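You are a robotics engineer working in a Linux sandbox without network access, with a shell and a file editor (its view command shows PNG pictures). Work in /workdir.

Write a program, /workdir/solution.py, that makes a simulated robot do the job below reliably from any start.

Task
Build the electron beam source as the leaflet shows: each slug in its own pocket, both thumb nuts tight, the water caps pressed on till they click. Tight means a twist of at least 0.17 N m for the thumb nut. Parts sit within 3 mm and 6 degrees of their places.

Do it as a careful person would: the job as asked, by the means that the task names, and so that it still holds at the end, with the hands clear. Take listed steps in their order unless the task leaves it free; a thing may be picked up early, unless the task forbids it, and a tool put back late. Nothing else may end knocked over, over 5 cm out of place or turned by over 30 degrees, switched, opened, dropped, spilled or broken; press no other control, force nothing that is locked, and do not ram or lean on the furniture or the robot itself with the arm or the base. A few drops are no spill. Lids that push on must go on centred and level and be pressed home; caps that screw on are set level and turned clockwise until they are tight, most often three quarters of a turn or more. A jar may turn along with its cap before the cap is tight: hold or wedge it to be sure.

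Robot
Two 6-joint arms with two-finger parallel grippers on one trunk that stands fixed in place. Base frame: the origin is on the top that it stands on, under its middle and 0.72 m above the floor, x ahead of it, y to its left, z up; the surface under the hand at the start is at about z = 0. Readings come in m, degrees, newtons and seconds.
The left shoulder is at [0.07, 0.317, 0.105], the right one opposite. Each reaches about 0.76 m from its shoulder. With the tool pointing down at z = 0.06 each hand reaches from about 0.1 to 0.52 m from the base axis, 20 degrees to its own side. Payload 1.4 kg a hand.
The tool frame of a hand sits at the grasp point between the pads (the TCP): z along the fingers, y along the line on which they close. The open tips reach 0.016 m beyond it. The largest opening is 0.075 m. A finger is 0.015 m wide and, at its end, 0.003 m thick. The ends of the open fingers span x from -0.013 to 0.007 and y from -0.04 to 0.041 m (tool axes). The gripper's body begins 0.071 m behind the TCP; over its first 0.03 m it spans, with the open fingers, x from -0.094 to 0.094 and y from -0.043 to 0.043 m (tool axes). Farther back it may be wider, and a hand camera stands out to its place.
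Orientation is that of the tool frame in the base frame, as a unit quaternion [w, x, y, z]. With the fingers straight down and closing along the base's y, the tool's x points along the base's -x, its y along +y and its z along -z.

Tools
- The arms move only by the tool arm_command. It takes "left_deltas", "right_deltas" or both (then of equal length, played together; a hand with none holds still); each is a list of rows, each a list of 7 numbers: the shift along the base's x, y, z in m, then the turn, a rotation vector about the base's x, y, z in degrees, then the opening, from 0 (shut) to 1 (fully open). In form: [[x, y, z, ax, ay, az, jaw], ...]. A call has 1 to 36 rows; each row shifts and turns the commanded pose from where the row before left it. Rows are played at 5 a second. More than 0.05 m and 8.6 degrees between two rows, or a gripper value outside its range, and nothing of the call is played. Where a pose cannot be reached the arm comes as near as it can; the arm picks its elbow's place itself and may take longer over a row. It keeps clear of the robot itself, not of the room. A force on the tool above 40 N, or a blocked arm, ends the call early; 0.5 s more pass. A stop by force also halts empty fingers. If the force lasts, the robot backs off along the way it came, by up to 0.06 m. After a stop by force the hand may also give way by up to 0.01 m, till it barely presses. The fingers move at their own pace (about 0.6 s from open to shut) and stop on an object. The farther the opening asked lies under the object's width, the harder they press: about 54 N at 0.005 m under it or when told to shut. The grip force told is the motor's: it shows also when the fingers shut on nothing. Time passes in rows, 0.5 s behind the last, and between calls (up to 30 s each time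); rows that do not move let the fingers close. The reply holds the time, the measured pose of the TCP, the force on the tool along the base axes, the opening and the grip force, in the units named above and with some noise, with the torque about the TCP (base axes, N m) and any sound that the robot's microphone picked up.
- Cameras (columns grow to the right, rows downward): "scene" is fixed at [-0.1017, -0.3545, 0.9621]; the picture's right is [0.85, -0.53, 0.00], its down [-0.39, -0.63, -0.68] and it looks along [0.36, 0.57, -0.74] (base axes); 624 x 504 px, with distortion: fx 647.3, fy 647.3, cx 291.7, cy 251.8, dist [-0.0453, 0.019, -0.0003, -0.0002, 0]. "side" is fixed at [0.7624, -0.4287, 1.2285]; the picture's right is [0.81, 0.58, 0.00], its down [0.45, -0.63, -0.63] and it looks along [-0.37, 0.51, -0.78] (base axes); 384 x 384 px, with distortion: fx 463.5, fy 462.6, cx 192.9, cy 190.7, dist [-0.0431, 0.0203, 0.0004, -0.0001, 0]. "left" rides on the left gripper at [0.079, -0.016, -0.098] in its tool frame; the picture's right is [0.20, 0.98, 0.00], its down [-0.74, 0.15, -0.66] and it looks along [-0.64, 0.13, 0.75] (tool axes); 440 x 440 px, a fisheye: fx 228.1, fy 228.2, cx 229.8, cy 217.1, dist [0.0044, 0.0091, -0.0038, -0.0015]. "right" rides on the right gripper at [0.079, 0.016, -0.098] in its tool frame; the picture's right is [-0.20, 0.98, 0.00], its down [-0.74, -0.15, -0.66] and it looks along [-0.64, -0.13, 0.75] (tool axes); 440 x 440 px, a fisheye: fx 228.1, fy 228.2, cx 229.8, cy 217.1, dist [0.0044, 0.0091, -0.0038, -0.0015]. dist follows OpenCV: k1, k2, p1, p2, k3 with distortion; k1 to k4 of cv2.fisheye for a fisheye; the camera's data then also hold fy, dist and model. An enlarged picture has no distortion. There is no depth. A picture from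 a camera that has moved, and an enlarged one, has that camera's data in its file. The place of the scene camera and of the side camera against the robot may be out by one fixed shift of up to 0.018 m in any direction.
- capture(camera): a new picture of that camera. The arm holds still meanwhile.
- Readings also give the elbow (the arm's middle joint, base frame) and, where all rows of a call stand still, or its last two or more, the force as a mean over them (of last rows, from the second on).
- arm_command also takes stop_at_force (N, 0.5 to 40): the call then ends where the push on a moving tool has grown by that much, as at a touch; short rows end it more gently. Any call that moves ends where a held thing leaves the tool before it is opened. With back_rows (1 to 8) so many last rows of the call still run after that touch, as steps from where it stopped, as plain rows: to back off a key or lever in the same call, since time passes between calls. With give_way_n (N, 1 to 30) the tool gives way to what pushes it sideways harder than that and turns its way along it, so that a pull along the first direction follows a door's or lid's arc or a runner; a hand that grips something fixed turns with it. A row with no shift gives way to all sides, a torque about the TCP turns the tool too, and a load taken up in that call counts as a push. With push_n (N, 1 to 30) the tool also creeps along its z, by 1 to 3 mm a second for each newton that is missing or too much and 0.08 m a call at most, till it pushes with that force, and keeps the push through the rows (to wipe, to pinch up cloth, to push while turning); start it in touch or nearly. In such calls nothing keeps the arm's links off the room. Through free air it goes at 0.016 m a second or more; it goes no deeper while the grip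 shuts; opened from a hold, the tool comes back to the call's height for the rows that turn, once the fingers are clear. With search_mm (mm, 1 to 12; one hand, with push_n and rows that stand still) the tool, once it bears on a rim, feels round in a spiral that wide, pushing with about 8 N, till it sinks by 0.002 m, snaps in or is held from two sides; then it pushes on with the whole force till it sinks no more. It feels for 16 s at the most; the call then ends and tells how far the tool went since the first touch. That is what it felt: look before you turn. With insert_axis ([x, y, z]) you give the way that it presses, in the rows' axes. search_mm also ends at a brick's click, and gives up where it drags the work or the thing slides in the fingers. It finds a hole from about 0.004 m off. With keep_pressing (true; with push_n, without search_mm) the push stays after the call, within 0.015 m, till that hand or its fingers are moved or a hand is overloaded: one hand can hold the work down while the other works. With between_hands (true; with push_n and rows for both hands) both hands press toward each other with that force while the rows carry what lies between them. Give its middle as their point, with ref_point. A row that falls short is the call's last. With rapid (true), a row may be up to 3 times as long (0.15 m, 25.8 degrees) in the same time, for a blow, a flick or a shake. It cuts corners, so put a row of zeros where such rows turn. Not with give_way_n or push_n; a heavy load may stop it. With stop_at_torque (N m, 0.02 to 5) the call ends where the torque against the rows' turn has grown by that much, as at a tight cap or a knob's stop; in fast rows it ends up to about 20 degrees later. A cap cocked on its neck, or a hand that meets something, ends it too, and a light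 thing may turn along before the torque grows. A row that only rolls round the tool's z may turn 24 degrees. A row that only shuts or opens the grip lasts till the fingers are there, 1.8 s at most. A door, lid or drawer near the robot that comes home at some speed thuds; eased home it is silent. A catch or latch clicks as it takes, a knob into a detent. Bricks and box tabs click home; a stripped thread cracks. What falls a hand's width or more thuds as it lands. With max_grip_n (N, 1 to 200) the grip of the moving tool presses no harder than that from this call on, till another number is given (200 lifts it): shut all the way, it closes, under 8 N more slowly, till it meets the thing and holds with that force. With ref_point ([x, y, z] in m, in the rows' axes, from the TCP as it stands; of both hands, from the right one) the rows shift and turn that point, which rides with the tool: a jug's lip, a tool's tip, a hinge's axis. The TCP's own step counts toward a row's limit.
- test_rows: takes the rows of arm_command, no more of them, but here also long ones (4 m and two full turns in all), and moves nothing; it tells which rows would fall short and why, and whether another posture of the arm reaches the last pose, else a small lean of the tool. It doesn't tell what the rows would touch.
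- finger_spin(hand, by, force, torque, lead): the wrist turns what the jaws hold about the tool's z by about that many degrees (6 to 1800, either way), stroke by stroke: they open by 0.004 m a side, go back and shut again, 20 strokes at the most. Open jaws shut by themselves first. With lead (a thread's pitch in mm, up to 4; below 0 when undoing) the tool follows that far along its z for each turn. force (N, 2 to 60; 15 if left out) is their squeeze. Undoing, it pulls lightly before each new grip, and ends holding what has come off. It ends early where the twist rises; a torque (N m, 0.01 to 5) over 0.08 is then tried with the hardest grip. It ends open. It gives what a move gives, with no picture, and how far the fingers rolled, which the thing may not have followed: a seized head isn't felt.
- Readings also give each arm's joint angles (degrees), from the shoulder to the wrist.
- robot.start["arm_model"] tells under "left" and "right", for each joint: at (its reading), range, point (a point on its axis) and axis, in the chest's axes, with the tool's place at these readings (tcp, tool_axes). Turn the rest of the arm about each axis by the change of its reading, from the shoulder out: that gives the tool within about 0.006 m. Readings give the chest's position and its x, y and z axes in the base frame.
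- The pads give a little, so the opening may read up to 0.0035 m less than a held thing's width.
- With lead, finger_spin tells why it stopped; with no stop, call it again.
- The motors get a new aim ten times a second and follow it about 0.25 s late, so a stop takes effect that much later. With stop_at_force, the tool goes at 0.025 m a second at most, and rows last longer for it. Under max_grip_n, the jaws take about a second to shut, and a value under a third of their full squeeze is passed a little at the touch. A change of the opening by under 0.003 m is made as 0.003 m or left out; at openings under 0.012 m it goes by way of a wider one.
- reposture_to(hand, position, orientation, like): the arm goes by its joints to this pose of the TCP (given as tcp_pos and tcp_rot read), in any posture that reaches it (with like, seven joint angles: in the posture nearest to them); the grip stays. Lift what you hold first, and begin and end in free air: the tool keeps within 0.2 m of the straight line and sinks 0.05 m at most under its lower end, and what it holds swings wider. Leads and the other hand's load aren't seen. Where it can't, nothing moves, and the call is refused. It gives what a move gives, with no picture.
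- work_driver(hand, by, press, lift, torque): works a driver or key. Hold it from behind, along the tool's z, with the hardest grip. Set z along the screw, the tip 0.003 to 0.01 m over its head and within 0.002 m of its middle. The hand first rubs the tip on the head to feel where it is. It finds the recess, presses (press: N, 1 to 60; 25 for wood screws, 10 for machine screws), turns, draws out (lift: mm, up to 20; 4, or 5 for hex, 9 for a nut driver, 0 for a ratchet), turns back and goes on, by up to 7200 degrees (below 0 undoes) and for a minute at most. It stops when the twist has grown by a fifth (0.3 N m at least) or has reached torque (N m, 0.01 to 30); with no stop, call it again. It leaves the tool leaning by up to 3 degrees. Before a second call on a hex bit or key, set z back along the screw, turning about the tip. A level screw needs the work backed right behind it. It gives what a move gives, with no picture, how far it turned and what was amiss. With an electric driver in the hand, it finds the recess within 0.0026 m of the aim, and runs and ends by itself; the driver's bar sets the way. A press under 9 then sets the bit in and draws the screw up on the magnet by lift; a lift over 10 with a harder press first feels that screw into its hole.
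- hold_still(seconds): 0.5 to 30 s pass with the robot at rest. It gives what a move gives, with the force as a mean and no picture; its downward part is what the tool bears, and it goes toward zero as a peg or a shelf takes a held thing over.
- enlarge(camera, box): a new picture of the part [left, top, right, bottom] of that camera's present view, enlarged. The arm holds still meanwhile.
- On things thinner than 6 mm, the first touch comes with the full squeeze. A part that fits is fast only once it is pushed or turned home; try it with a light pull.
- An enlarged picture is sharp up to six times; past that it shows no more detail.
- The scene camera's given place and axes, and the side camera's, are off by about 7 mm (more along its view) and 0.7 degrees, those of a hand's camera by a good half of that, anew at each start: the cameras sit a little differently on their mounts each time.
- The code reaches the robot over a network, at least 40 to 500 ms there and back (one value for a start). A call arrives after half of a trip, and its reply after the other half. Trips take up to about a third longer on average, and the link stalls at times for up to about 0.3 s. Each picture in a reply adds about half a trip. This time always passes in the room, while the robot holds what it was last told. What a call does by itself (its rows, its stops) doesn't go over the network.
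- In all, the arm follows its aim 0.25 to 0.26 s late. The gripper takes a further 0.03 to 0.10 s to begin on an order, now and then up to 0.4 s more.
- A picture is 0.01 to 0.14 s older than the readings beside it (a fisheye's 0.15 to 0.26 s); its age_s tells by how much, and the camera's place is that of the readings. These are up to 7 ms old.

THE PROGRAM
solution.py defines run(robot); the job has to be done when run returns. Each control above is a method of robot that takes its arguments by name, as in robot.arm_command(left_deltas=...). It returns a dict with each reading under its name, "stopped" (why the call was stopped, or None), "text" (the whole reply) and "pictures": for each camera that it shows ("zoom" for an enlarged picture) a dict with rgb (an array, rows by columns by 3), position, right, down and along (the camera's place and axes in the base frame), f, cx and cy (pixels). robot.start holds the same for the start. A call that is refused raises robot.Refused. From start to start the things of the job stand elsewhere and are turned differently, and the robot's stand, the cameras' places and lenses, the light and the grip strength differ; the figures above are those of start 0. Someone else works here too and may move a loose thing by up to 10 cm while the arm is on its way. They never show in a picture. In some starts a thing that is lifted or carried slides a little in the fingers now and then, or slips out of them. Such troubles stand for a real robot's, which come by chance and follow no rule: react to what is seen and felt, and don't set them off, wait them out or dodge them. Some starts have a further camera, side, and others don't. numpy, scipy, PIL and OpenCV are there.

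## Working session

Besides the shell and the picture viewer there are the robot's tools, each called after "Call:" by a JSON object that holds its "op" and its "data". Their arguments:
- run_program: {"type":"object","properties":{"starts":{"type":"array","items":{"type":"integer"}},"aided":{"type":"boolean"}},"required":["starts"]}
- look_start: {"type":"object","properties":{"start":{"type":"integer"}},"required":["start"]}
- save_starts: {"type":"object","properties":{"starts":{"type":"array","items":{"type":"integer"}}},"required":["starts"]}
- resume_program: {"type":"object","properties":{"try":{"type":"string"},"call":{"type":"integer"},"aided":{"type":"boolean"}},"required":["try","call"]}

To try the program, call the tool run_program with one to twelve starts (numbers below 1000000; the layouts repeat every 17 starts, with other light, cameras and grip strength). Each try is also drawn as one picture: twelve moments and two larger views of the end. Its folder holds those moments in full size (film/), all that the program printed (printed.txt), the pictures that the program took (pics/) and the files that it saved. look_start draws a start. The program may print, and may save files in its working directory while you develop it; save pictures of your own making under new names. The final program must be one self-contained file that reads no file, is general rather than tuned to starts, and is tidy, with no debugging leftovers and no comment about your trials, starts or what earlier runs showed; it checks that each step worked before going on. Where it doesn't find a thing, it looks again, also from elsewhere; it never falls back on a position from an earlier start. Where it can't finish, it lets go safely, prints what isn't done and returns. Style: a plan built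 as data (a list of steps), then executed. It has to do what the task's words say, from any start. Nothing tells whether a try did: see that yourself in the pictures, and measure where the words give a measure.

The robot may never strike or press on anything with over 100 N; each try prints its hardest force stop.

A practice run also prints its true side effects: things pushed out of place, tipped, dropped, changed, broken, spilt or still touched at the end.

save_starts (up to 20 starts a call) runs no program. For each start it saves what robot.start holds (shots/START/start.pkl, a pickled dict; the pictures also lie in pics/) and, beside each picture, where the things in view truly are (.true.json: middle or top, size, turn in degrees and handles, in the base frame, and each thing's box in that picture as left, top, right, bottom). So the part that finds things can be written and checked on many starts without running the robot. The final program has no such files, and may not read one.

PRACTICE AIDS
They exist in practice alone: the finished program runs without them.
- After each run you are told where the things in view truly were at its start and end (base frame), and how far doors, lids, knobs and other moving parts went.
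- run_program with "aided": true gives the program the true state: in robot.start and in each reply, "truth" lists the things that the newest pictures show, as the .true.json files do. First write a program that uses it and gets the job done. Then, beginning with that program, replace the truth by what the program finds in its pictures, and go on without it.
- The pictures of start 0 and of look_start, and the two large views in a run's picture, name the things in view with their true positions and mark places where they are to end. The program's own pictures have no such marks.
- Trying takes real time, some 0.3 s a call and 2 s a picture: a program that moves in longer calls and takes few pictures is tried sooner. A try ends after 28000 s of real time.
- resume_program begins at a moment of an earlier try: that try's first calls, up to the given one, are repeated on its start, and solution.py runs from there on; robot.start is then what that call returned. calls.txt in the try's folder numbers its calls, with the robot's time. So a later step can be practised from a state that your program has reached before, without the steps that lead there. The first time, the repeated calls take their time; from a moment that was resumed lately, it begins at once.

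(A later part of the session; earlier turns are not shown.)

```bash
cd /workdir/src; cat c_vision.py
```

```text
# ----------------------------------------------------------------------------------------- vision

# score: how well the edges match; weakest: the same for those of the direction that matches worst;
# share: how many of them are in sight; swell: how much larger than its shape the thing looks;
# evidence: how many more of its edge points show than are missing.
Fit = namedtuple('Fit', 'pose cover score weakest share swell evidence', defaults=[0.0] * 5)


class View:
    """An enlarged picture, the pose of its camera and the things that may stand in its way."""

    def __init__(self, picture, camera, screens=()):
        self.rgb, self.f = np.asarray(picture['rgb']), picture['f']
        self.centre = np.array([picture['cx'], picture['cy']]) - 0.4
        self.size = np.array(self.rgb.shape[1::-1])
        self.camera, self.screens = camera, list(screens)
        self.tones = 100 * np.sqrt(self.rgb.astype(np.float32) / 255 + 0.02)
        self.cache = {}

    @property
    def eye(self):
        return self.camera[:3, 3]

    def project(self, points):
        local = moved(inv(self.camera), points)
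        return self.f * local[..., :2] / np.maximum(local[..., 2:], 1e-3) + self.centre

    def sees(self, points, but=None):
        pixels = self.project(points)
        seen = ((pixels > 2) & (pixels < self.size - 3)).all(1)
        for screen in self.screens:
            if screen is not but and seen.any():
                seen[seen] = ~screen.hides(points[seen], self.eye)
        return seen

    def field(self, blur, soft):
        """Squared gradients, at twice their angle, in units of the picture's grain (soft: under 1)."""
        level = int(round(2 * np.log2(max(blur, 0.8) / 0.8)))
        if (level, soft) not in self.cache:
            if soft:
                field = self.field(blur, False)
                field = field / (1 + norm(field, axis=2, keepdims=True))
            else:
                sigma = 0.8 * 2 ** (level / 2)
                smooth = cv2.GaussianBlur(self.tones, (0, 0), sigma)
                gx, gy = (cv2.Sobel(smooth, -1, i, 1 - i, scale=sigma / 6.4) for i in (1, 0))
                field = np.dstack([(gx * gx - gy * gy).sum(2), (2 * gx * gy).sum(2)])
                field /= np.clip(6 * np.percentile(norm(field[::3, ::3], axis=2), 35), 0.3, 2.5) * sigma ** 0.5
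            self.cache[level, soft] = field
        return self.cache[level, soft]

    def across(self, pixels, normals, blur, soft=False):
        """How strongly edges with these normals show at these pixels."""
        flat = pixels.reshape(len(pixels), -1, 2).astype(np.float32)
        found = np.vstack([cv2.remap(self.field(blur, soft), flat[i:i + 30000], None, cv2.INTER_LINEAR)
                           for i in range(0, len(flat), 30000)]).reshape(pixels.shape)
        nx, ny = normals[..., 0], normals[..., 1]
        return found[..., 0] * (nx * nx - ny * ny) + found[..., 1] * 2 * nx * ny

    def sweep(self, edges, spots, tolerance):
        """How well the edges show when they are shifted to each of the spots."""
        turn = self.camera[:3, :3].astype(np.float32)
        spots, ways = (spots - self.eye).astype(np.float32) @ turn, edges[:, 3:6].astype(np.float32) @ turn
        x, y, z = (spots[:, k, None] + edges[:, :3].astype(np.float32) @ turn[:, k] for k in range(3))
        z = np.maximum(z, 1)
        x, y = x / z, y / z
        nx, ny = ways[:, 1] - y * ways[:, 2], x * ways[:, 2] - ways[:, 0]
        pixels = np.stack([x, y], -1) * np.float32(self.f) + self.centre.astype(np.float32)
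        blur = tolerance * self.f / np.median(norm(spots[::17], axis=1))
        return (self.across(pixels, np.stack([nx, ny], -1), blur, True) / (nx * nx + ny * ny + 1e-6)).mean(1)

    def normals(self, points, directions):
        along = unit(self.project(points + 0.2 * directions) - self.project(points))
        return along[..., ::-1] * [1, -1]

    def trace(self, pose, edges):
        """Pixels and normals of edge points, and how the pixels move with a twist of the pose."""
        points = moved(pose, edges[:, :3])
        pixels = self.project(points)
        rates = np.stack([(self.project(points + 0.01 * pose[:3, k]) - pixels) / 0.01 for k in range(3)], -1)
        rates = np.concatenate([rates, np.radians(np.cross(edges[:, None, :3], rates))], -1)
        return pixels, self.normals(points, edges[:, 3:6] @ pose[:3, :3].T), rates

    def edges_of(self, shape, pose, but=None):
        """The edges in sight, and their share of those that face the camera."""
        edges = shape.edges(moved(inv(pose), [self.eye])[0])
        seen = self.sees(moved(pose, edges[:, :3] + 3 * edges[:, 6:]), but)
        return edges[seen], seen.sum() / max(len(seen), 1)

    def peaks(self, pixels, normals, width):
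        """Offsets and strengths of the edges met along each normal."""
        stride = max(0.75, width / 3)
        offsets = stride * np.arange(-9, 10)
        profile = np.sqrt(self.across(pixels[:, None] + offsets[:, None] * normals[:, None],
                                      normals[:, None], 0.8 * stride).clip(0))
        a, b, c = profile[:, :-2], profile[:, 1:-1], profile[:, 2:]
        strength = (b >= a) * (b > c) * (b > 0.7) * b * b / (1.5 + b * b)
        return offsets[1:-1] + stride * np.clip(0.5 * (a - c) / np.minimum(a - 2 * b + c, -1e-6), -1, 1), strength

    def colour(self, points):
        """Hue (degrees), saturation and brightness at the points."""
        pixels = self.project(points).round().clip(0, self.size - 1).astype(int)
        middling = np.median(self.rgb[pixels[:, 1], pixels[:, 0]], axis=0).astype(np.float32) / 255
        return cv2.cvtColor(middling[None, None], cv2.COLOR_RGB2HSV)[0, 0]

    def busy(self, points):
        """Whether there are edges within about 10 mm of the points."""
        scale, pixels = self.f / np.median(norm(points - self.eye, axis=1)), self.project(points).astype(int)
        edges = cv2.blur(norm(self.field(1.2 * scale, True), axis=2), (int(20 * scale),) * 2)
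        return edges[pixels[:, 1], pixels[:, 0]] > 0.12


def best_cells(scores, places, apart, count):
    """Indices of the highest scores, no two of them closer together than apart."""
    scores, chosen = scores.copy(), []
    while len(chosen) < count and len(scores) and scores.max() > -np.inf:
        chosen.append(int(scores.argmax()))
        scores[norm(places - places[chosen[-1]], axis=1) < apart] = -np.inf
    return chosen


def refine(shape, start, prior, view, pose, width, but):
    """Draws the shape's edges onto those of the picture, from width pixels off down to under one.

    Blur makes things look a little larger or smaller than they are, so the size is fitted too.
    """
    scale = view.f / norm(Thing(shape, pose).middle - view.eye)
    weight, state = np.zeros((7, 7)), np.zeros(7)
    weight[:6, :6], weight[6, 6] = inv(prior), (shape.high[:2].max() / (0.03 + 0.25 / scale)) ** 2
    widths = np.geomspace(max(width, 1.5), 0.7, 4 + int(2 * np.log2(max(width, 1))))
    for k, width in enumerate(widths):
        if k in (0, len(widths) - 2):
            edges, share = view.edges_of(shape, pose, but)
            if len(edges) < 12:
                return Fit(start, prior)
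        pixels, normals, rates = view.trace(pose, edges)
        rates = np.einsum('ni,nij->nj', normals, rates)
        rates = np.c_[rates, (rates[:, :3] * (edges[:, :3] - shape.middle)).sum(1)]
        offsets, strength = view.peaks(pixels, normals, width)
        slack = np.hypot(width, 0.12 * view.f / norm(moved(pose, edges[:, :3]) - view.eye, axis=1))[:, None]
        trust = min(1.0, 60 / len(rates)) / (0.5 * slack[:, 0]) ** 2
        before, state[:6] = np.r_[untwist(inv(start) @ pose), 0], 0
        for _ in range(3):
            misses = (offsets - (rates @ state)[:, None]) / slack
            belief = strength * np.exp(-0.5 * misses ** 2)
            belief /= belief.sum(1, keepdims=True) + 0.15
            information = weight + rates.T @ (rates * (trust * belief.sum(1))[:, None])
            state = np.linalg.solve(information, rates.T @ (trust * (belief * offsets).sum(1)) - weight @ before)
        pose = pose @ twist(state)
    matches = (strength * np.exp(-0.25 * misses ** 2)).max(1)
    by_direction = np.linalg.eigvals(np.linalg.solve(normals.T @ normals + 1e-3 * np.eye(2), normals.T * matches @ normals))
    return Fit(pose, inv(information)[:6, :6], matches.mean(), by_direction.real.min(), share, state[6], (2 * matches - 1).sum())


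def fit(shape, start, prior, view, but=None, tries=2):
    """The pose near start at which the shape fits the view best; prior is the twist's covariance."""
    edges, _ = view.edges_of(shape, start, but)
    if len(edges) < 8:
        return Fit(start, prior)
    pixels, normals, rates = view.trace(start, edges[::1 + len(edges) // 300])
    drift = rates.mean(0)
    cover = drift @ prior @ drift.T + np.eye(2)
    reach = 3 * np.sqrt(np.linalg.eigvalsh(cover).max())
    gain = prior @ drift.T @ inv(cover)
    warp = np.sqrt(np.einsum('nij,jk,nik->n', rates, prior - gain @ drift @ prior, rates).mean())
    stride = max(1.0, reach / 16, warp / 3)
    shifts = grid(*[np.arange(-np.ceil(reach / stride), np.ceil(reach / stride) + 1) * stride] * 2)
    odds = np.einsum('ni,ij,nj->n', shifts, inv(cover), shifts)
    shifts, odds = shifts[odds < 12], odds[odds < 12]
    scores = view.across(shifts[:, None] + pixels, normals, 0.8 * stride, soft=True).mean(1) - 0.003 * odds
    fits = [refine(shape, start, prior, view, start @ twist(gain @ shifts[k]), max(1.5 * stride, warp), but)
            for k in best_cells(scores, shifts, 3 * stride, tries)]
    misfit = [untwist(inv(start) @ found.pose) for found in fits]
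    return fits[int(np.argmax([0.7 * f.score + 0.3 * f.weakest - 0.002 * v @ inv(prior) @ v for f, v in zip(fits, misfit)]))]


def turned_edges(shape, pose, eye, count):
    """Some of the edges that the eye sees, from the point on the bench under the pose."""
    edges = shape.edges(moved(inv(pose), [eye])[0])
    edges = edges[np.linspace(0, len(edges) - 1, min(count, len(edges))).astype(int)]
    return np.c_[moved(pose, edges[:, :3]) - pose[:3, 3] * [1, 1, 0], edges[:, 3:6] @ pose[:3, :3].T]


def best_poses(view, shape, rest, turns, spots, tolerance, count, points=50):
    """Scores and poses at which the shape, resting so and turned by any of the turns, may show."""
    poses = rot('z', turns) @ rest
    middle = shift(*spots[:, :2].mean(0))
    scores = np.array([view.sweep(turned_edges(shape, middle @ pose, view.eye, points), spots, tolerance) for pose in poses])
    poses[:, :2, 3] = 0
    return [(scores[:, k].max(), shift(*spots[k]) @ poses[scores[:, k].argmax()])
            for k in best_cells(scores.max(0), spots, 15, count)]
```

```bash
cd /workdir/src; cat d_arm.py
```

```text
# ------------------------------------------------------------------------------------------- arms

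FLOOR = 38.0    # the arms travel as if the bench were this much higher, in case a part has been moved
LIFT = 55.0


def links(joints):
    """Frames of the upper arm, forearm, wrist and tool, from the arm's foot."""
    q = np.moveaxis(np.asarray(joints, float), -1, 0)
    upper = rot('z', q[0]) @ shift(20, 0, 105) @ rot('y', q[1])
    fore = upper @ shift(z=264) @ rot('y', q[2])
    wrist = fore @ shift(-60, 0, 245) @ rot('y', q[3] - 180)
    return upper, fore, wrist, wrist @ shift(z=-74) @ rot('x', q[4]) @ rot('z', q[5]) @ DOWN @ shift(44, 0, 166.3)


def solve(tool):
    """Joint angles for tool poses given from the arm's foot; nan where there are none."""
    hub = tool @ shift(-44, 0, -166.3) @ DOWN
    x, y, z = np.moveaxis(hub[..., :3, 3], -1, 0)
    swing = np.arctan2(y, x)
    turn = rot('z', -np.degrees(swing)) @ hub
    pitch = np.arctan2(turn[..., 0, 2], turn[..., 2, 2])
    out, up = np.hypot(x, y) - 20 + 74 * np.sin(pitch), z - 105 + 74 * np.cos(pitch)
    fore = np.hypot(60, 245)
    cosine = (out ** 2 + up ** 2 - 264 ** 2 - fore ** 2) / (2 * 264 * fore)
    bend = np.arccos(np.where(np.abs(cosine) < 1, cosine, np.nan))
    shoulder = np.arctan2(out, up) - np.arctan2(fore * np.sin(bend), 264 + fore * cosine)
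    elbow = bend + np.arctan2(60, 245)
    return np.degrees(np.stack([swing, shoulder, elbow, pitch + np.pi - shoulder - elbow,
                                -np.arcsin(turn[..., 1, 2].clip(-1, 1)),
                                np.arctan2(turn[..., 1, 0], turn[..., 1, 1])], -1))


def posture(swing, out, up, pitch, roll, spin):
    """Joint angles that hold the tool so far out and up, turned so from pointing down."""
    return solve(rot('z', swing) @ shift(out, 0, up) @ rot('y', pitch) @ rot('x', roll) @ rot('z', spin) @ DOWN)


def camera_reading(picture):
    return frame(picture['right'], picture['down'], picture['along'], 1000 * np.array(picture['position']))


class Camera:
    """Takes enlarged pictures of chosen places."""

    def __init__(self, robot, name):
        self.robot, self.name = robot, name
        picture = robot.start['pictures'][name]
        self.f, self.centre = picture['f'], np.array([picture['cx'], picture['cy']])
        self.size = np.array(np.shape(picture['rgb'])[1::-1])
        self.fisheye = picture.get('model') == 'fisheye'
        self.reading = camera_reading(picture)

    def pixels(self, pose, points):
        local = moved(inv(pose), points)
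        off = norm(local[..., :2], axis=-1, keepdims=True) + 1e-9
        angle = np.arctan2(off, local[..., 2:])
        return self.centre + self.f * local[..., :2] / off * (angle if self.fisheye else np.tan(angle.clip(0, 1.4)))

    def box(self, pose, points, margin, widest=1000):
        pixels = self.pixels(pose, points).clip(0, self.size)
        middle, half = (pixels.min(0) + pixels.max(0)) / 2, np.ptp(pixels, axis=0) / 2 + margin
        half = np.clip((half / self.size).max() * self.size, self.size / 12, np.minimum(widest, self.size / 2))
        middle = middle.clip(half, self.size - half)
        return np.r_[middle - half, middle + half]

    def enlarge(self, box):
        return self.robot.enlarge(camera=self.name, box=[int(v) for v in box])['pictures']['zoom']


class Arm:
    """One arm with its hand camera. It learns how its true pose differs from its readings."""

    OFFSETS, PLAY, FOOT, TOOL, SAG = slice(0, 6), slice(6, 12), slice(12, 15), slice(15, 21), slice(21, 24)
    PLAY_SIZE = np.array([0.08, 0.08, 0.1, 0.15, 0.15, 0.2])

    def __init__(self, cell, side):
        self.cell, self.robot, self.side = cell, cell.robot, side
        self.root = shift(60, 300 if side == 'left' else -300)
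        self.camera = Camera(self.robot, side)
        self.tiles = [np.r_[self.camera.centre + corner, self.camera.centre + corner + 180] for corner in ([-160, -157], [-20, -157])]
        self.errors = np.zeros(24)
        self.cover = spread(1.2, 0.7, 0.8, 2.5, 1.2, 2, *self.PLAY_SIZE, 16, 16, 6,
                            1, 1, 1, 0.3, 0.3, 0.3, 0.3, 0.4, 0.3)
        self.joints, self.load, self.held, self.parking = None, None, None, None
        self.note(self.robot.start)
        self.aim, self.jaw = self.reading, self.width
        self.stated_mount = self.mount = inv(self.reading) @ self.camera.reading

    # What is known of the arm

    def note(self, reply):
        w, x, y, z = reply[self.side + '_tcp_rot']
        reading = shift(*1000 * np.array(reply[self.side + '_tcp_pos']))
        reading[:3, :3] = Rotation.from_quat([x, y, z, w]).as_matrix()
        self.width, self.reply = 1000 * reply[self.side + '_width'], reply
        self.cell.sounds += f' {reply["heard"]}' if reply.get('heard') else ''
        self.note_pose(reading)

    def note_pose(self, reading):
        joints = solve(inv(self.root) @ reading)
        if self.joints is not None:
            kept = np.ones(24)
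            kept[self.PLAY] = np.exp(-np.abs(joints - self.joints) / 8)
            self.errors, self.cover = self.errors * kept, self.cover * np.outer(kept, kept)
            self.cover[self.PLAY, self.PLAY] += np.diag(self.PLAY_SIZE ** 2 * (1 - kept[self.PLAY] ** 2))
        self.reading, self.joints = reading, joints

    def bending(self, joints, errors):
        """True minus read joint angles."""
        fore = np.radians(joints[..., 1] + joints[..., 2])
        levers = np.stack([np.sin(np.radians(joints[..., 1])), np.sin(fore) - 1,
                           np.sin(fore + np.radians(joints[..., 3]))], -1)
        out = np.zeros_like(joints) + errors[self.OFFSETS] + errors[self.PLAY]
        out[..., 1:4] += errors[self.SAG] * np.cumsum(levers[..., ::-1], -1)[..., ::-1]
        return out

    def foot(self, errors=None):
        return shift(*(self.errors if errors is None else errors)[self.FOOT]) @ self.cell.stand @ self.root

    def frames(self, joints, errors=None):
        errors = self.errors if errors is None else errors
        *frames, tool = (self.foot(errors) @ link for link in links(joints + self.bending(joints, errors)))
        return *frames, tool @ twist(errors[self.TOOL])

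    def joints_for(self, tool):
        true = solve(inv(self.foot()) @ tool @ inv(twist(self.errors[self.TOOL])))
        return true - self.bending(true, self.errors)

    def headroom(self, tools):
        """How far the tool is raised from these poses: less than usual where the joints would run out."""
        return np.where(self.leeway(self.joints_for(shift(z=LIFT) @ tools)) > 1.5, LIFT, LIFT / 2)

    def leeway(self, joints):
        """Degrees to the nearest joint limit."""
        low, high = LIMITS[self.side]
        return np.nan_to_num(np.minimum(joints - low, high - joints).min(-1), nan=-2.0)

    @property
    def tool(self):
        return self.frames(self.joints)[3]

    @property
    def hitch(self):
        """Why the last move ended early, if it did."""
        return self.reply.get('stopped') or next((why for key, why in self.reply.items() if 'out of reach' in key), None)

    @property
    def parked(self):
        return self.parking is not None and np.abs(self.parking - self.joints).max() < 3

    @property
    def torque(self):
        return self.reply[self.side + '_wrist_torque'][2]

    @property
    def push(self):
        return self.reply[self.side + '_contact_force'][2]

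    @property
    def lens(self):
        return self.tool @ self.mount

    def balls(self, joints, width=None):
        """Middles and radii of balls round the links, then round the hand."""
        frames = self.frames(joints)
        hand = hand_balls(self.side, round(min(self.width if width is None else width, STROKE)))
        middles = [moved(frames[k], LINK_BALLS[LINK_BALLS[:, 0] == k, 1:4]) for k in range(3)]
        return np.concatenate(middles + [moved(frames[3], hand[:, :3])], -2), np.r_[LINK_BALLS[:, 4], hand[:, 3]]

    def body(self, joints=None):
        middles, radii = self.balls(self.joints if joints is None else joints)
        return Balls(middles[radii > 2.9], np.maximum(radii[radii > 2.9], 8))

    def clearance(self, joints, things, width=None, load=None, floor=0.0, swell=1.0, cap=25.0):
        """Least gap, for each set of joint angles, between the things and the arm with a load's points."""
        middles, radii = self.balls(joints, width)
        upper, count = middles[:, :4], len(LINK_BALLS)
        hand, large = middles[:, count:][:, radii[count:] > 10], radii[count:][radii[count:] > 10]
        own = (norm(hand[:, :, None] - upper[:, None], axis=-1) - swell * large[:, None] - radii[:4]).min((1, 2))
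        radii = np.minimum(swell * radii, radii + 25 * (swell - 1))
        if load is not None:
            middles = np.concatenate([middles, moved(self.frames(joints)[3], load)], 1)
            radii = np.r_[radii, np.ones(len(load))]
        pedestal = Thing(PEDESTAL_ZONE, self.foot())
        gaps = np.minimum(middles[..., 2] - radii - floor, cap).ravel()
        points, sizes = middles.reshape(-1, 3), np.tile(radii, len(middles))
        for thing in [pedestal] + things:
            near = np.tile(np.arange(len(radii)) >= (3 if thing is pedestal else 0), len(middles))
            if isinstance(thing, Thing):
                near &= points[:, 2] - sizes < thing.corners[:, 2].max() + cap
            gaps[near] = np.minimum(gaps[near], thing.gaps(points[near], sizes[near], cap))
        return np.minimum(gaps.reshape(len(middles), -1).min(1), own)

    # Seeing

    def view(self, box):
        picture = self.camera.enlarge(box)
        self.note_pose(camera_reading(picture) @ inv(self.stated_mount))
        hand = Thing(hand_shape(self.side, round(self.width)), self.tool)
        if self.load:
            self.load.pose = self.tool @ self.held
        return View(picture, self.lens, [hand, self.cell.other(self).body()] + self.cell.screens())

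    def look_at(self, points, margin=12):
        return self.view(self.camera.box(self.lens, points, margin, 115))

    def find_mount(self):
        """Finds how the camera sits on the hand, from the fingers in its picture."""
        outline = Shape(*hand_shape(self.side, round(self.width, 1)).pieces[2::3])
        tips = grid([-30, 10], [-55, 55], [-25, 25])
        view = View(self.camera.enlarge(self.camera.box(self.stated_mount, tips, 0)), self.stated_mount)
        found = fit(outline, shift(), spread(4, 4, 4, 0.35, 0.35, 0.35), view, tries=4)
        if found.score > 0.7:
            self.mount = inv(found.pose) @ self.stated_mount
        return found.score > 0.7

    def sight(self, view, thing, loose, least, tries=2):
        """Fits a thing to a view, and corrects by it what is known of the arm's errors.

        loose is the covariance of the thing's own pose. The fit is given as the arm then has it.
        """
        def apparent(errors):
            return untwist(inv(thing.pose) @ view.camera @ inv(self.frames(self.joints, errors)[3] @ self.mount) @ thing.pose)

        rates = np.transpose([(apparent(self.errors + 0.01 * e) - apparent(self.errors)) / 0.01 for e in np.eye(24)])
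        for doubt in (0.1, 6.0):
            cover = self.cover.copy()
            cover[self.PLAY, self.PLAY] += np.diag(doubt * self.PLAY_SIZE ** 2)
            own = rates @ cover @ rates.T
            found = fit(thing.shape, thing.pose, own + loose, view, thing, tries)
            if found.score > least:
                share = own @ inv(own + loose) @ untwist(inv(thing.pose) @ found.pose)
                for _ in range(3):
                    self.errors = self.errors + cover @ rates.T @ inv(own) @ (share - apparent(self.errors))
                gain = cover @ rates.T @ inv(own + loose)
                self.cover = cover - gain @ (own + loose - found.cover) @ gain.T
                break
        correction, view.camera = self.lens @ inv(view.camera), self.lens
        return found._replace(pose=correction @ found.pose)

    def look_at_plate(self):
        """Sights the part of the plate that the camera sees best."""
        pixels = self.camera.pixels(self.lens, PLATE_MARKS)
        open_view = (norm(pixels - self.camera.centre, axis=1) < 215) & (pixels[:, 1] < self.camera.centre[1] + 90)
        if open_view.sum() < 4:
            return False
        return self.sight(self.look_at(PLATE_MARKS[open_view], 8), self.cell.plate, np.zeros((6, 6)), 0.48).score > 0.48

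    def stations(self, count=2500):
        """Joint angles, spread at random, that hold the hand clear over the bench."""
        joints = posture(*np.random.default_rng(count).uniform(
            [-115, 140, 90, -55, -25, -100], [115, 500, 280, 12, 25, 100], (count, 6)).T)
        return joints[self.leeway(joints) > 4]

    def in_view(self, joints, points):
        """Which points lie in that part of the picture which the fingers leave open."""
        pixels = self.camera.pixels(self.frames(joints)[3] @ self.mount, points) - self.camera.centre
        return (np.abs(pixels - [0, -65]) < [135, 90]).all(-1)

    def doubt(self, joints):
        """How much a sighting from each set of joint angles would tell."""
        back = inv(self.frames(joints)[3])
        rates = np.stack([untwist(back @ self.frames(joints, self.errors + 0.01 * e)[3]) / 0.01 for e in np.eye(24)], -1)
        return np.linalg.slogdet(rates @ self.cover @ rates.transpose(0, 2, 1) + spread(0.7, 0.7, 0.7, 0.2, 0.2, 0.2))[1]

    # Moving

    def visit(self, stations, merits, room=22.0, but=None):
        """Goes to the best of the stations that it can get to, and tells which that is."""
        order = np.argsort(-merits)[:400]
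        things = self.cell.obstacles(self, but)
        for some in np.array_split(order, 1 + len(order) // 40):
            for k in some[self.clearance(stations[some], things, None, self.load_points(), FLOOR) > room][:2]:
                corners = self.find_way(stations[k])
                if corners is not None:
                    self.follow(corners)
                    return k
        raise Trouble(f'the {self.side} arm has nowhere to go')

    def send(self, readings, rest=1, **options):
        """Plays rows that lead the commanded pose through the given read poses."""
        jaw = float(np.clip(self.jaw / STROKE, 0, 1))
        steps = [step_between(a, b) for a, b in zip([self.aim] + readings, readings)] + [np.zeros(6)] * rest
        rows = [[*map(float, step[:3] / 1000), *map(float, step[3:]), jaw] for step in steps]
        for first in range(0, len(rows), 36):
            try:
                self.note(self.robot.arm_command(**{self.side + '_deltas': rows[first:first + 36]}, **options))
            except self.robot.Refused as refusal:
                raise Trouble(f'a move was refused: {refusal}') from None
            if self.hitch:
                self.aim = self.reading
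                return False
        self.aim = readings[-1] if readings else self.aim
        return True

    def slide(self, step, pace=12.0, rest=1, **options):
        """Moves the commanded pose straight by a step in the robot's axes, at pace mm a row."""
        count = int(np.ceil(max(norm(step[:3]) / pace, norm(step[3:]) / 5, 1)))
        return self.send([stepped(self.aim, step * k / count) for k in range(1, count + 1)], rest, **options)

    def rise(self, height, pace=8.0):
        return self.slide(np.r_[0, 0, height, 0, 0, 0], pace)

    def rise_clear(self):
        """Takes the hand straight up till it is over all that stands on the bench."""
        if self.tool[2, 3] < 105:
            self.aim = self.reading
            self.rise(110 - self.tool[2, 3])

    def draw_in(self):
        """Moves the hand a little toward a place over its own foot, where it hides less of the bench."""
        out = self.reading[:2, 3] - self.root[:2, 3]
        up = np.clip(160 - self.reading[2, 3], 0, 30)
        self.slide(np.r_[-unit(out) * np.clip(norm(out) - 160, 0, 70), up, 0, 0, 0], stop_at_force=14)

    def reading_for(self, tool):
        joints = self.joints_for(tool)
        if np.min(self.leeway(joints)) < -1:
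            raise Trouble('the hand cannot reach there')
        return self.root @ links(joints)[3]

    def step_to(self, tool):
        """The step in the robot's axes from the present reading to a true pose of the tool."""
        return step_between(self.reading, self.reading_for(tool))

    def trace(self, tools, **options):
        """Leads the tool through true poses, one to a row, as high over them as it is commanded now."""
        lead = shift(z=np.clip(self.aim[2, 3] - self.reading[2, 3], -2, 10))
        return self.send(list(lead @ self.reading_for(tools)), **options)

    def reach(self, tool, pace=12.0, **options):
        return self.slide(self.step_to(tool), pace, **options)

    def settle(self, tool, within=0.35):
        """Creeps to a pose in free air, making up for the lag of the soft joints."""
        lag = step_between(self.aim, self.reading)
        for _ in range(6):
            step = self.step_to(tool)
            miss = step_between(self.tool @ shift(z=25), tool @ shift(z=25))
            if norm(miss[:2]) < within and abs(miss[2]) < 3 * within and norm(miss[3:]) < 1.5 * within:
                return
            self.insist(self.slide(0.9 * step, 8.0))
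            if norm((step_between(self.aim, self.reading) - lag)[:3]) > 10:
                raise Trouble(f'the {self.side} hand is held up by something')

    def insist(self, arrived):
        if not arrived:
            raise Trouble(f'the {self.side} arm did not get there: {self.hitch}')

    def spans(self, width):
        return -5 < self.width - width < 3

    def holds_load(self):
        return self.spans(self.load.kind.span(inv(self.held)))

    def mind_load(self):
        if not self.holds_load():
            raise Trouble(f'the {self.load.name} has left the fingers')

    def set_jaw(self, width, **options):
        self.jaw = min(width, STROKE)
        self.send([], 2, **options)

    def load_points(self):
        return None if self.load is None else moved(self.held, self.load.points)

    def travel(self, goal):
        """Goes to the goal's joint angles by a way that is clear of everything."""
        for margin in (14.0, 6.0) if self.leeway(goal) > -1 else ():
            corners = self.find_way(goal, margin)
            if corners is not None:
                return self.follow(corners)
        raise Trouble(f'the {self.side} arm finds no clear way')

    def follow(self, corners):
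        readings = []
        for a, b in zip(corners, corners[1:]):
            tools = self.root @ links(np.linspace(a, b, 9))[3]
            steps = np.array([step_between(p, q) for p, q in zip(tools, tools[1:])])
            count = int(8 * max(norm(steps[:, :3], axis=1).max() / 34, norm(steps[:, 3:], axis=1).max() / 7.2)) + 1
            shares = np.r_[0.4, np.arange(count + 1) + 1.0, count + 1.4] / (count + 1.4)
            shares[1:-1] -= 0.2 / (count + 1.4)
            readings += list(self.root @ links(a + shares[:, None] * (b - a))[3])
        self.aim = self.reading
        self.insist(self.send(readings, 2))

    def byways(self, ends, random, count=70):
        """Joint angles by which a way between two ends may lead: over them, higher up or drawn in."""
        between = ends[0] + random.uniform(-0.3, 1.3, (count, 1)).clip(0, 1) * (ends[1] - ends[0])
        aside = ([0, -5, 85, 70, 0, 0] - between) * [0, 1, 1, 1, 1, 0] + random.normal(0, [20, 12, 15, 15, 15, 50], (count, 6))
        over = self.joints_for(np.array([shift(z=z) @ tool for tool in self.frames(ends)[3] for z in (25, 60)]))
        drawn_in = posture(*random.uniform([ends[:, 0].min() - 15, 110, 70, -15, -10, -100],
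                                           [ends[:, 0].max() + 15, 260, 200, 25, 10, 100], (2 * count, 6)).T)
        joints = np.vstack([between + random.uniform(0, 1, (count, 1)) ** 2 * aside, over, drawn_in])
        return joints[self.leeway(joints) > 0]

    def find_way(self, goal, margin=14.0):
        """Corners in joint space from here to the goal, found by growing a tree from either end."""
        things = self.cell.obstacles(self)
        width, load = max(self.width, self.jaw), self.load_points()
        ends = np.array([self.joints, goal])
        end_gaps, end_points = self.clearance(ends, things, width, load, FLOOR), self.frames(ends)[3][:, :3, 3]

        def free(a, b):
            joints = np.linspace(a, b, int(np.abs((b - a) * [1, 1, 1, 0.7, 0.6, 0.4]).max() / 1.3) + 3)
            away = norm(self.frames(joints)[3][:, None, :3, 3] - end_points, axis=-1)
            needed = (end_gaps - 1.5 + margin / 90 * away).min(1).clip(None, margin)
            return all((self.clearance(joints[some], things, width, load, FLOOR, cap=16) >= needed[some]).all()
                       for some in (slice(1, None, 6), slice(None)))

        if free(*ends):
            return ends
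        random, trees = np.random.default_rng(len(self.cell.shunned)), [[[end]] for end in ends]
        for _ in range(6):
            nodes = self.byways(ends, random)
            nodes = nodes[self.clearance(nodes, things, width, load, FLOOR) > margin]
            for node in sorted(nodes, key=lambda joints: norm(ends - joints, axis=1).sum()):
                joined = []
                for tree in sorted(trees, key=len):
                    nearest = sorted(tree, key=lambda way: norm((way[-1] - node) * [1, 1, 1, 1, 1, 0.4]))[:2]
                    way = next((way for way in nearest if free(way[-1], node)), None)
                    if way and len(tree) <= 25 + 3 * min(map(len, trees)) or way and joined:
                        tree.append(way + [node])
                        joined.append(tree)
                if len(joined) == 2:
                    return straightened(trees[0][-1] + trees[1][-1][-2::-1], free)
        return None


def straightened(corners, free):
    """Leaves out the corners that a way does not need."""
    if len(corners) < 3:
        return corners
    last = next((k for k in range(len(corners) - 1, 1, -1) if free(corners[0], corners[k])), 1)
    return corners[:1] + straightened(corners[last:], free)
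```

```bash
cd /workdir/dev; cat ed.py lg.py sf.py off.py; for r in 029_start16 029_start5; do echo $r; grep -n -E "DROPPED|STATE|PRINT" ../runs/$r/log.txt | cut -c1-170 | tail -22; done
```

```text
def edit(p,*pairs):
    p='/workdir/src/'+p; s=open(p).read()
    for a,b in pairs:
        assert a in s,(p,a[:70]); s=s.replace(a,b)
    open(p,'w').write(s)
import sys,re
run,a,b=sys.argv[1],int(sys.argv[2]),int(sys.argv[3]); skip=sys.argv[4:] 
for l in open(f'/workdir/runs/{run}/log.txt'):
    m=re.match(r'\[(\d+) t\d+\] +(.*)',l)
    if m and a<=int(m[1])<=b and "TEXT {'stopped" not in l and not any(s in l for s in skip):
        print(m[1],re.sub(r' +',' ',re.sub(r'; the commanded.*|stopped in |arm_command |: the force on the tool changed by as much as was asked','',m[2]))[:190])
from dv import *
L=loadfits(sys.argv[1]); a,b=int(sys.argv[2]),int(sys.argv[3]); showfits([d for d in L if a<=d['n']<=b and (len(sys.argv)<5 or d['who'] in sys.argv[4:] or d['shape'] in sys.argv[4:])][:16])
from dv import *
import io,builtins
def offline(run,n):
    class R: Refused=KeyError
    S=pickle.load(open(f'/workdir/runs/{run}/state_{n}.pkl','rb')); r=R(); r.start=S['start']; cell=Cell(r,KIT)
    cell.stand=S['stand']; cell.posts=[Post(cell,Camera(r,n),l) for n,l in S['posts']]; cell.racks=[Thing(RACK,p) for p in S['racks']]; cell.leaflet=Thing(LEAFLET,S['leaflet']); cell.surveyed=True
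    for k,pose,name,seated,known in S['parts']:
        p=Part(KINDS[k],pose,name.split()[0] if len(KINDS[k].colours)>1 else (KINDS[k].colours or [None])[0]); p.seated,p.ends_known=seated,known; cell.parts.append(p)
    for a,d in zip(cell.arms,S['arms']):
        vars(a).update(d); a.load=None if d['load'] is None else cell.parts[d['load']]
    return cell
029_start16
344:[918 t1624] STATE 8 918
349:[932 t1644] PRINT DROPPED cross (np.int64(-10), 0) [147.6 130.4  52.6] []
350:[932 t1644] PRINT Trouble: test drop
351:[932 t1644] PRINT LOST cross [147.6 130.4  52.6]
352:[932 t1644] STATE recover 932
367:[961 t1676] STATE 9 961
372:[975 t1704] PRINT DROPPED pole piece (np.int64(0), 0) [ 110.8 -181.5   61.2] [(array([ 455., -160.,   38.]), -90.0, 10)]
373:[975 t1704] PRINT Trouble: test drop
374:[975 t1704] PRINT LOST pole piece [ 110.8 -181.5   61.2]
375:[975 t1704] STATE recover 975
385:[1057 t1872] PRINT Trouble: the pole piece is not where it was
386:[1057 t1872] STATE recover 1057
398:[1180 t2132] PRINT DROPPED pole piece (np.int64(-10), 0) [ 113.4 -252.    57.7] [(array([ 455., -160.,   38.]), -90.0, 10)]
399:[1180 t2132] PRINT Trouble: test drop
400:[1180 t2132] PRINT LOST pole piece [ 113.4 -252.    57.7]
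401:[1180 t2132] STATE recover 1180
407:[1205 t2158] PRINT Trouble: no way is found to bring the pole piece to its place
408:[1205 t2158] STATE recover 1205
409:[1207 t2186] PRINT Trouble: no way is found to bring the pole piece to its place
410:[1207 t2186] STATE recover 1207
411:[1209 t2211] PRINT Trouble: no way is found to bring the pole piece to its place
412:[1209 t2211] PRINT gave up at 9 place the pole piece at x 15, y 85 mm on the plate
029_start5
191:[463 t813] STATE 6 463
205:[499 t857] STATE 7 499
218:[530 t906] STATE 8 530
223:[544 t933] PRINT DROPPED cross (np.int64(-10), 0) [ 75.8 195.7  52.5] []
224:[544 t933] PRINT Trouble: test drop
225:[544 t933] PRINT LOST cross [ 75.8 195.7  52.5]
226:[544 t933] STATE recover 544
245:[580 t976] STATE 9 580
250:[595 t1005] PRINT DROPPED pole piece (np.int64(0), 0) [ 109.1 -180.9   58.5] [(array([ 455., -210.,   38.]), -90.0, 10)]
251:[595 t1005] PRINT Trouble: test drop
252:[595 t1005] PRINT LOST pole piece [ 109.1 -180.9   58.5]
253:[595 t1005] STATE recover 595
263:[725 t1336] PRINT DROPPED pole piece (np.int64(-10), 0) [ 114.6 -249.7   56.2] [(array([ 455., -210.,   38.]), -90.0, 10), (array([ 455., -280.,   38.]), 90.0, 10)]
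264:[725 t1336] PRINT Trouble: test drop
265:[725 t1336] PRINT LOST pole piece [ 114.6 -249.7   56.2]
266:[725 t1336] STATE recover 725
271:[839 t1626] PRINT Trouble: no pole piece is found
272:[839 t1626] STATE recover 839
275:[956 t1961] PRINT Trouble: no pole piece is found
276:[956 t1961] STATE recover 956
283:[1077 t2296] PRINT Trouble: no pole piece is found
284:[1077 t2296] PRINT gave up at 9 place the pole piece at x 15, y 85 mm on the plate
```

```bash
cd /workdir/dev; grep -n "STATE" ../runs/029_start16/log.txt | tr '\n' ' ' | cut -c1-900; echo; python lg.py 029_start16 330 720 "fit look_at_plate" "fit line_up" "fit inspect" "fit locate" | cut -c1-175 | head -90
```

```text
40:[55 t71] STATE 0 55 48:[68 t102] STATE recover 68 57:[86 t127] STATE recover 86 67:[102 t151] STATE recover 102 86:[130 t188] STATE 1 130 100:[159 t224] STATE 2 159 117:[190 t312] STATE recover 190 142:[332 t607] STATE recover 332 176:[487 t908] STATE 3 487 197:[605 t1137] STATE recover 605 207:[630 t1168] STATE recover 630 212:[636 t1185] STATE recover 636 225:[667 t1222] STATE 4 667 234:[681 t1244] STATE recover 681 246:[702 t1276] STATE recover 702 259:[725 t1314] STATE recover 725 270:[752 t1369] STATE recover 752 275:[757 t1383] STATE recover 757 302:[838 t1523] STATE 5 838 316:[864 t1556] STATE 6 864 330:[889 t1587] STATE 7 889 344:[918 t1624] STATE 8 918 352:[932 t1644] STATE recover 932 367:[961 t1676] STATE 9 961 375:[975 t1704] STATE recover 975 386:[1057 t1872] STATE recover 1057 401:[1180 t2132] STATE recover 1180 408:[1205 t2158] STATE recover 1205 410:[1207 t2186] STATE 

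332 fit confirm LINER 0.08 w0.05 sh1.00 e-171 [ 0.3 1. 0.5 0.1 -0.3 -1.2] at [-196.5 -99. 14.1]
332 fit confirm LINER 0.11 w0.07 sh1.00 e-161 [11.6 -3.7 -0. -0.1 -0.3 -6.7] at [-185.2 -103.7 13.6]
332 PRINT Trouble: the liner is not where it was
332 STATE recover 332
336 fit detect LINER 0.91 w0.90 sh1.00 e177 [-0.1 0. -0.1 -0.1 0.3 -0.9] at [-163.5 -102.1 -0.1]
339 fit detect LINER 0.58 w0.53 sh1.00 e22 [ 0.8 -0.1 0.3 -0. 1.9 -0.1] at [-282.9 21.9 17.3]
340 fit detect LINER 0.43 w0.42 sh1.00 e-28 [-0.5 -0.9 0.1 -0.1 -0.2 7.1] at [-287.3 22.6 13.7]
345 fit detect LINER 0.55 w0.51 sh1.00 e12 [ 0.1 -0.7 0.2 0.8 2.6 -9.1] at [-283.3 21.2 17.2]
346 fit detect LINER 0.49 w0.36 sh1.00 e-4 [ 0.6 1. -0.1 0. 0.6 2.9] at [-266. 23.4 13.5]
359 fit detect LINER 0.48 w0.47 sh0.76 e-5 [ 1.1 -1.7 0.2 1.2 0.1 -0. ] at [-283.6 24.4 17.2]
361 fit detect LINER 0.72 w0.23 sh0.82 e69 [-0.2 -0.3 0.5 -0. 2. 0. ] at [-272.4 203.9 14.2]
368 fit detect LINER 0.75 w0.29 sh0.92 e90 [-0.1 0.1 -0.3 0. 0.6 0. ] at [-302.1 -251.3 13.4]
394 fit detect LINER 0.64 w0.13 sh1.00 e54 [ 2.3 -0.5 0.5 4.4 -1.2 0.4] at [268.7 219.3 14.2]
399 fit detect LINER 0.47 w0.44 sh0.76 e-7 [-0.7 0.1 0.5 0.4 -0.7 -0. ] at [-284.9 26.6 17.5]
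413 fit detect LINER 0.76 w0.10 sh1.00 e100 [ 1.9 -0.8 -0. 5.9 -1.6 -0.1] at [249.4 225.9 13.6]
414 fit detect LINER 0.73 w0.21 sh1.00 e87 [-1.2 0. -0.4 6. -1.6 -0.1] at [244.7 227. 13.2]
416 fit detect LINER 0.73 w0.27 sh1.00 e88 [-1.7 -0. -0.1 5.9 -1.6 -0.1] at [244.7 227.2 13.6]
427 fit detect LINER 0.76 w0.28 sh0.93 e92 [-0.1 -0.3 -0.1 0. 1. 0. ] at [-301.4 -251.1 13.5]
428 fit detect LINER 0.75 w0.29 sh0.94 e84 [-0. 0.2 -0.2 0. 0.9 0. ] at [-301.4 -251.1 13.5]
441 fit detect LINER 0.70 w0.18 sh0.81 e63 [-0.1 0.3 -0.2 -0. 1.7 0. ] at [-271.1 201.6 13.4]
451 fit detect LINER 0.76 w0.22 sh1.00 e101 [ 2.6 -0.7 -0.3 5.9 -1.7 0.8] at [245.3 224.9 13.4]
452 LEG liner right cost 17 hold 0 from [-163.5 -102.1 0. ] to [-10. -25. 43.1] j [ 59. 9. 117. 54. 3. -5.] [ 40. 30. 79. 71. 2. -87.]
455 fit confirm LINER 0.93 w0.91 sh1.00 e184 [ 0.5 -0.4 -0. 0.1 0.4 1.6] at [-163. -102.6 -0. ]
457 fit confirm LINER 0.89 w0.87 sh1.00 e165 [-0.9 0.9 0. 0. 0.1 0.8] at [-163.5 -101.6 0. ]
462 TAKE liner 35.0 58.1
480 STOP row 5 (right hand)
481 STOP row 3 (right hand)
481 LOWER liner 4.2 -0.8
482 TEXT {'the right tool went since the first touch': [0.0016, -0.0005, -0.0043]} the right tool went since the first touch: [0.0016, -0.0005, -0.0043]
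482 FEEL_IN liner -1.4
487 LOCATE liner True [-0.7 0.1 -0.2 1.1 2.9 -0.9]
487 STATE 3 487
497 fit detect LINER 0.58 w0.53 sh1.00 e20 [ 0.7 -0.2 0.3 0.3 2. -2.6] at [-282.9 21.9 17.3]
498 fit detect LINER 0.43 w0.38 sh1.00 e-30 [-0.3 -0.6 0.1 -0. -0.6 4.2] at [-287.5 21.6 13.7]
499 fit detect LINER 0.43 w0.39 sh1.00 e-19 [ 2.4 1.4 0. 0.1 -1. 6. ] at [-263.4 25.7 13.7]
506 fit detect LINER 0.50 w0.43 sh0.79 e0 [-0. 0.5 -0.3 -0.8 -1. 0. ] at [-282.3 25.7 16.7]
508 fit detect LINER 0.73 w0.18 sh0.78 e70 [ 0.3 1. -0.3 0. 1.5 0.1] at [-270.6 206.5 13.4]
510 fit detect LINER 0.45 w0.33 sh1.00 e-11 [-1.4 -0.1 0. 0.1 -1.3 -0.4] at [-267.4 22.6 13.7]
522 fit detect LINER 0.74 w0.31 sh0.87 e80 [-0. 4.6 -0.4 0. 1.1 0.1] at [-302.3 -246.7 13.2]
528 fit detect LINER 0.56 w0.36 sh0.77 e16 [ 1.5 0.7 -0.2 -1.7 0.4 -7.2] at [-283. 25.7 16.8]
542 fit detect LINER 0.76 w0.22 sh1.00 e101 [ 2.1 -1.1 0.1 5.9 -1.6 -0.2] at [246.7 225.8 13.8]
544 fit detect LINER 0.63 w0.14 sh1.00 e52 [ 4.2 -1.2 -0.2 4.4 -1.2 1. ] at [258.6 222.7 13.5]
559 fit detect LINER 0.74 w0.33 sh0.86 e79 [ 0. 4.5 -0.4 0. 0.8 0.1] at [-301.2 -246.7 13.3]
560 fit detect LINER 0.76 w0.29 sh0.87 e89 [ 0.1 0.2 -0.3 0. 0.7 0. ] at [-301.3 -251.4 13.4]
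564 fit detect LINER 0.74 w0.18 sh1.00 e92 [ 0.6 -0.1 0.1 6. -1.6 -0.2] at [245.4 226.8 13.8]
565 fit detect LINER 0.75 w0.11 sh1.00 e97 [ 1. -1.1 0.2 6. -1.6 -0.6] at [268.9 220.3 13.8]
573 fit detect LINER 0.50 w0.42 sh0.80 e-0 [ 1.6 -0.9 -0.5 0.2 -1.3 0. ] at [-281.8 25.1 16.5]
575 fit detect LINER 0.73 w0.23 sh0.82 e73 [0.1 5.9 0.4 0. 1.6 0.3] at [-270.2 204.4 14. ]
579 fit detect LINER 0.74 w0.29 sh0.87 e82 [ 0.1 -0.7 0.1 0. 0.6 -0. ] at [-301. -251.5 13.7]
580 fit detect LINER 0.76 w0.28 sh0.87 e87 [ 0. -0.3 -0.1 0. 0.6 -0.1] at [-301.2 -251.6 13.5]
604 fit detect LINER 0.73 w0.22 sh1.00 e91 [-3.3 0.5 -0.5 6.2 -1.6 -0.2] at [245.8 227. 13.2]
605 PRINT Trouble: no liner is found
605 STATE recover 605
608 fit detect LINER 0.72 w0.18 sh1.00 e87 [ 0.1 -0.2 -0.1 6.2 -1.6 -0.2] at [245.3 227.3 13.6]
611 fit detect LINER 0.51 w0.49 sh1.00 e2 [ 0.3 -0.8 0.2 -0. 2.7 -2.7] at [-283.3 21.2 17.2]
612 fit detect LINER 0.43 w0.37 sh1.00 e-28 [ 0.1 1.3 -0.1 0. 0.3 -6.4] at [-286.9 22.8 13.5]
613 fit detect LINER 0.48 w0.37 sh1.00 e-5 [-0.1 0.4 -0. 0. -0.7 1.3] at [-266.5 23.5 13.6]
626 fit detect LINER 0.86 w0.79 sh0.60 e90 [-0.3 0.1 0.6 0.8 0.3 -7.8] at [-281.7 24.9 0.6]
627 LEG liner right cost 28 hold 30 from [-281.7 24.9 0. ] to [-10. 25. 43.1] j [ 69. 32. 96. 65. 30. -65.] [ 67. 32. 86. 59. -27. 96.]
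629 fit confirm LINER 0.97 w0.96 sh0.85 e154 [-4.9 -2.3 2.4 0.3 0.8 -0.1] at [-286.6 22.6 2.4]
630 TEXT {} right hand out of reach, approached as far as the arm can: row 4 (row 4: the arm would meet the robot's body; short by 0.01 m and 0.0 degrees)
630 PRINT Trouble: the right arm did not get there: row 4 (row 4: the arm would meet the robot's body; short by 0.01 m and 0.0 degrees)
630 STATE recover 630
632 LEG liner left cost 28 hold 30 from [-285.4 22. 0.2] to [-10. 25. 43.1] j [-63. 13. 124. 55. -28. 64.] [-22. 15. 110. 50. -30. 100.]
635 fit confirm LINER 0.98 w0.98 sh0.84 e155 [-1. -1.7 0.8 -0.2 0.1 0.1] at [-286.4 20.3 1. ]
636 TEXT {} left hand out of reach, approached as far as the arm can: row 3 (row 3: the arm would meet the robot's body; short by 0.007 m and 0.0 degrees)
636 PRINT Trouble: the left arm did not get there: row 3 (row 3: the arm would meet the robot's body; short by 0.007 m and 0.0 degrees)
636 STATE recover 636
638 LEG liner left cost 35 hold 30 from [-286.1 20.9 0.3] to [-10. 25. 43.1] j [-60. -4. 143. 39. -31. 96.] [-22. 15. 110. 50. -30. 100.]
640 fit confirm LINER 0.98 w0.98 sh0.87 e161 [ 2. -1.9 0.5 -0.4 -0.2 0.5] at [-284.1 19. 0.8]
642 fit confirm LINER 0.98 w0.98 sh0.87 e161 [ 0.2 -0.6 0.3 -0.1 -0. 0.1] at [-284.3 19.2 0.6]
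647 TAKE liner 35.4 57.7
662 LOWER liner -0.7 3.9
667 LOCATE liner True [-0.4 0.3 0.1 -0.5 0.2 -0. ]
667 STATE 4 667
667 LEG green slug left cost 25 hold 0 from [-176.1 345.5 0. ] to [40. 25. 47.] j [ 45. -22. 143. 57. -0. 35.] [ -44. 28. 80. 71. -0. -105.]
669 fit confirm SLUG 0.85 w0.83 sh1.00 e120 [-2.3 0.9 -0.1 0.7 0.6 3.1] at [-178.5 346.4 -0.1]
671 fit confirm SLUG 0.80 w0.79 sh1.00 e104 [ 0.7 -0.1 0.2 -0. 0.1 1.2] at [-177. 345.6 0.2]
677 TAKE green slug 20.2 58.1
679 TEXT {'heard': 'thud'} heard: thud
681 PRINT DROPPED green slug (np.int64(-35), 50) [-175. 357.6 109. ] []
681 PRINT Trouble: test drop
681 PRINT LOST green slug [-175. 357.6 109. ]
681 STATE recover 681
684 fit detect SLUG 0.79 w0.78 sh1.00 e101 [-0. -0.2 0.2 0.5 0.5 -0.6] at [-177.9 350.1 0.2]
686 fit tell_ends SLUG 0.83 w0.82 sh1.00 e115 [ 0.5 -0.3 0.9 0.9 0.2 0.2] at [-177.4 349.8 0.9]
686 fit tell_ends SLUG 0.92 w0.91 sh1.00 e103 [ 0.6 -0.7 0.4 0.8 0.1 0.6] at [-177.3 349.4 24.5]
687 fit confirm SLUG 0.84 w0.83 sh1.00 e116 [-0.2 0.2 0.5 0.9 0.1 0.4] at [-177.6 350. 0.5]
687 LEG green slug left cost 27 hold 0 from [-177.6 349. 0. ] to [40. 25. 47.] j [ 20. -24. 144. 59. 1. -47.] [ -44. 28. 80. 71. 0. -105.]
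689 fit confirm SLUG 0.74 w0.69 sh1.00 e83 [ 0.7 -2.1 -0. -0. -0. -1. ] at [-176.9 346.9 0. ]
```

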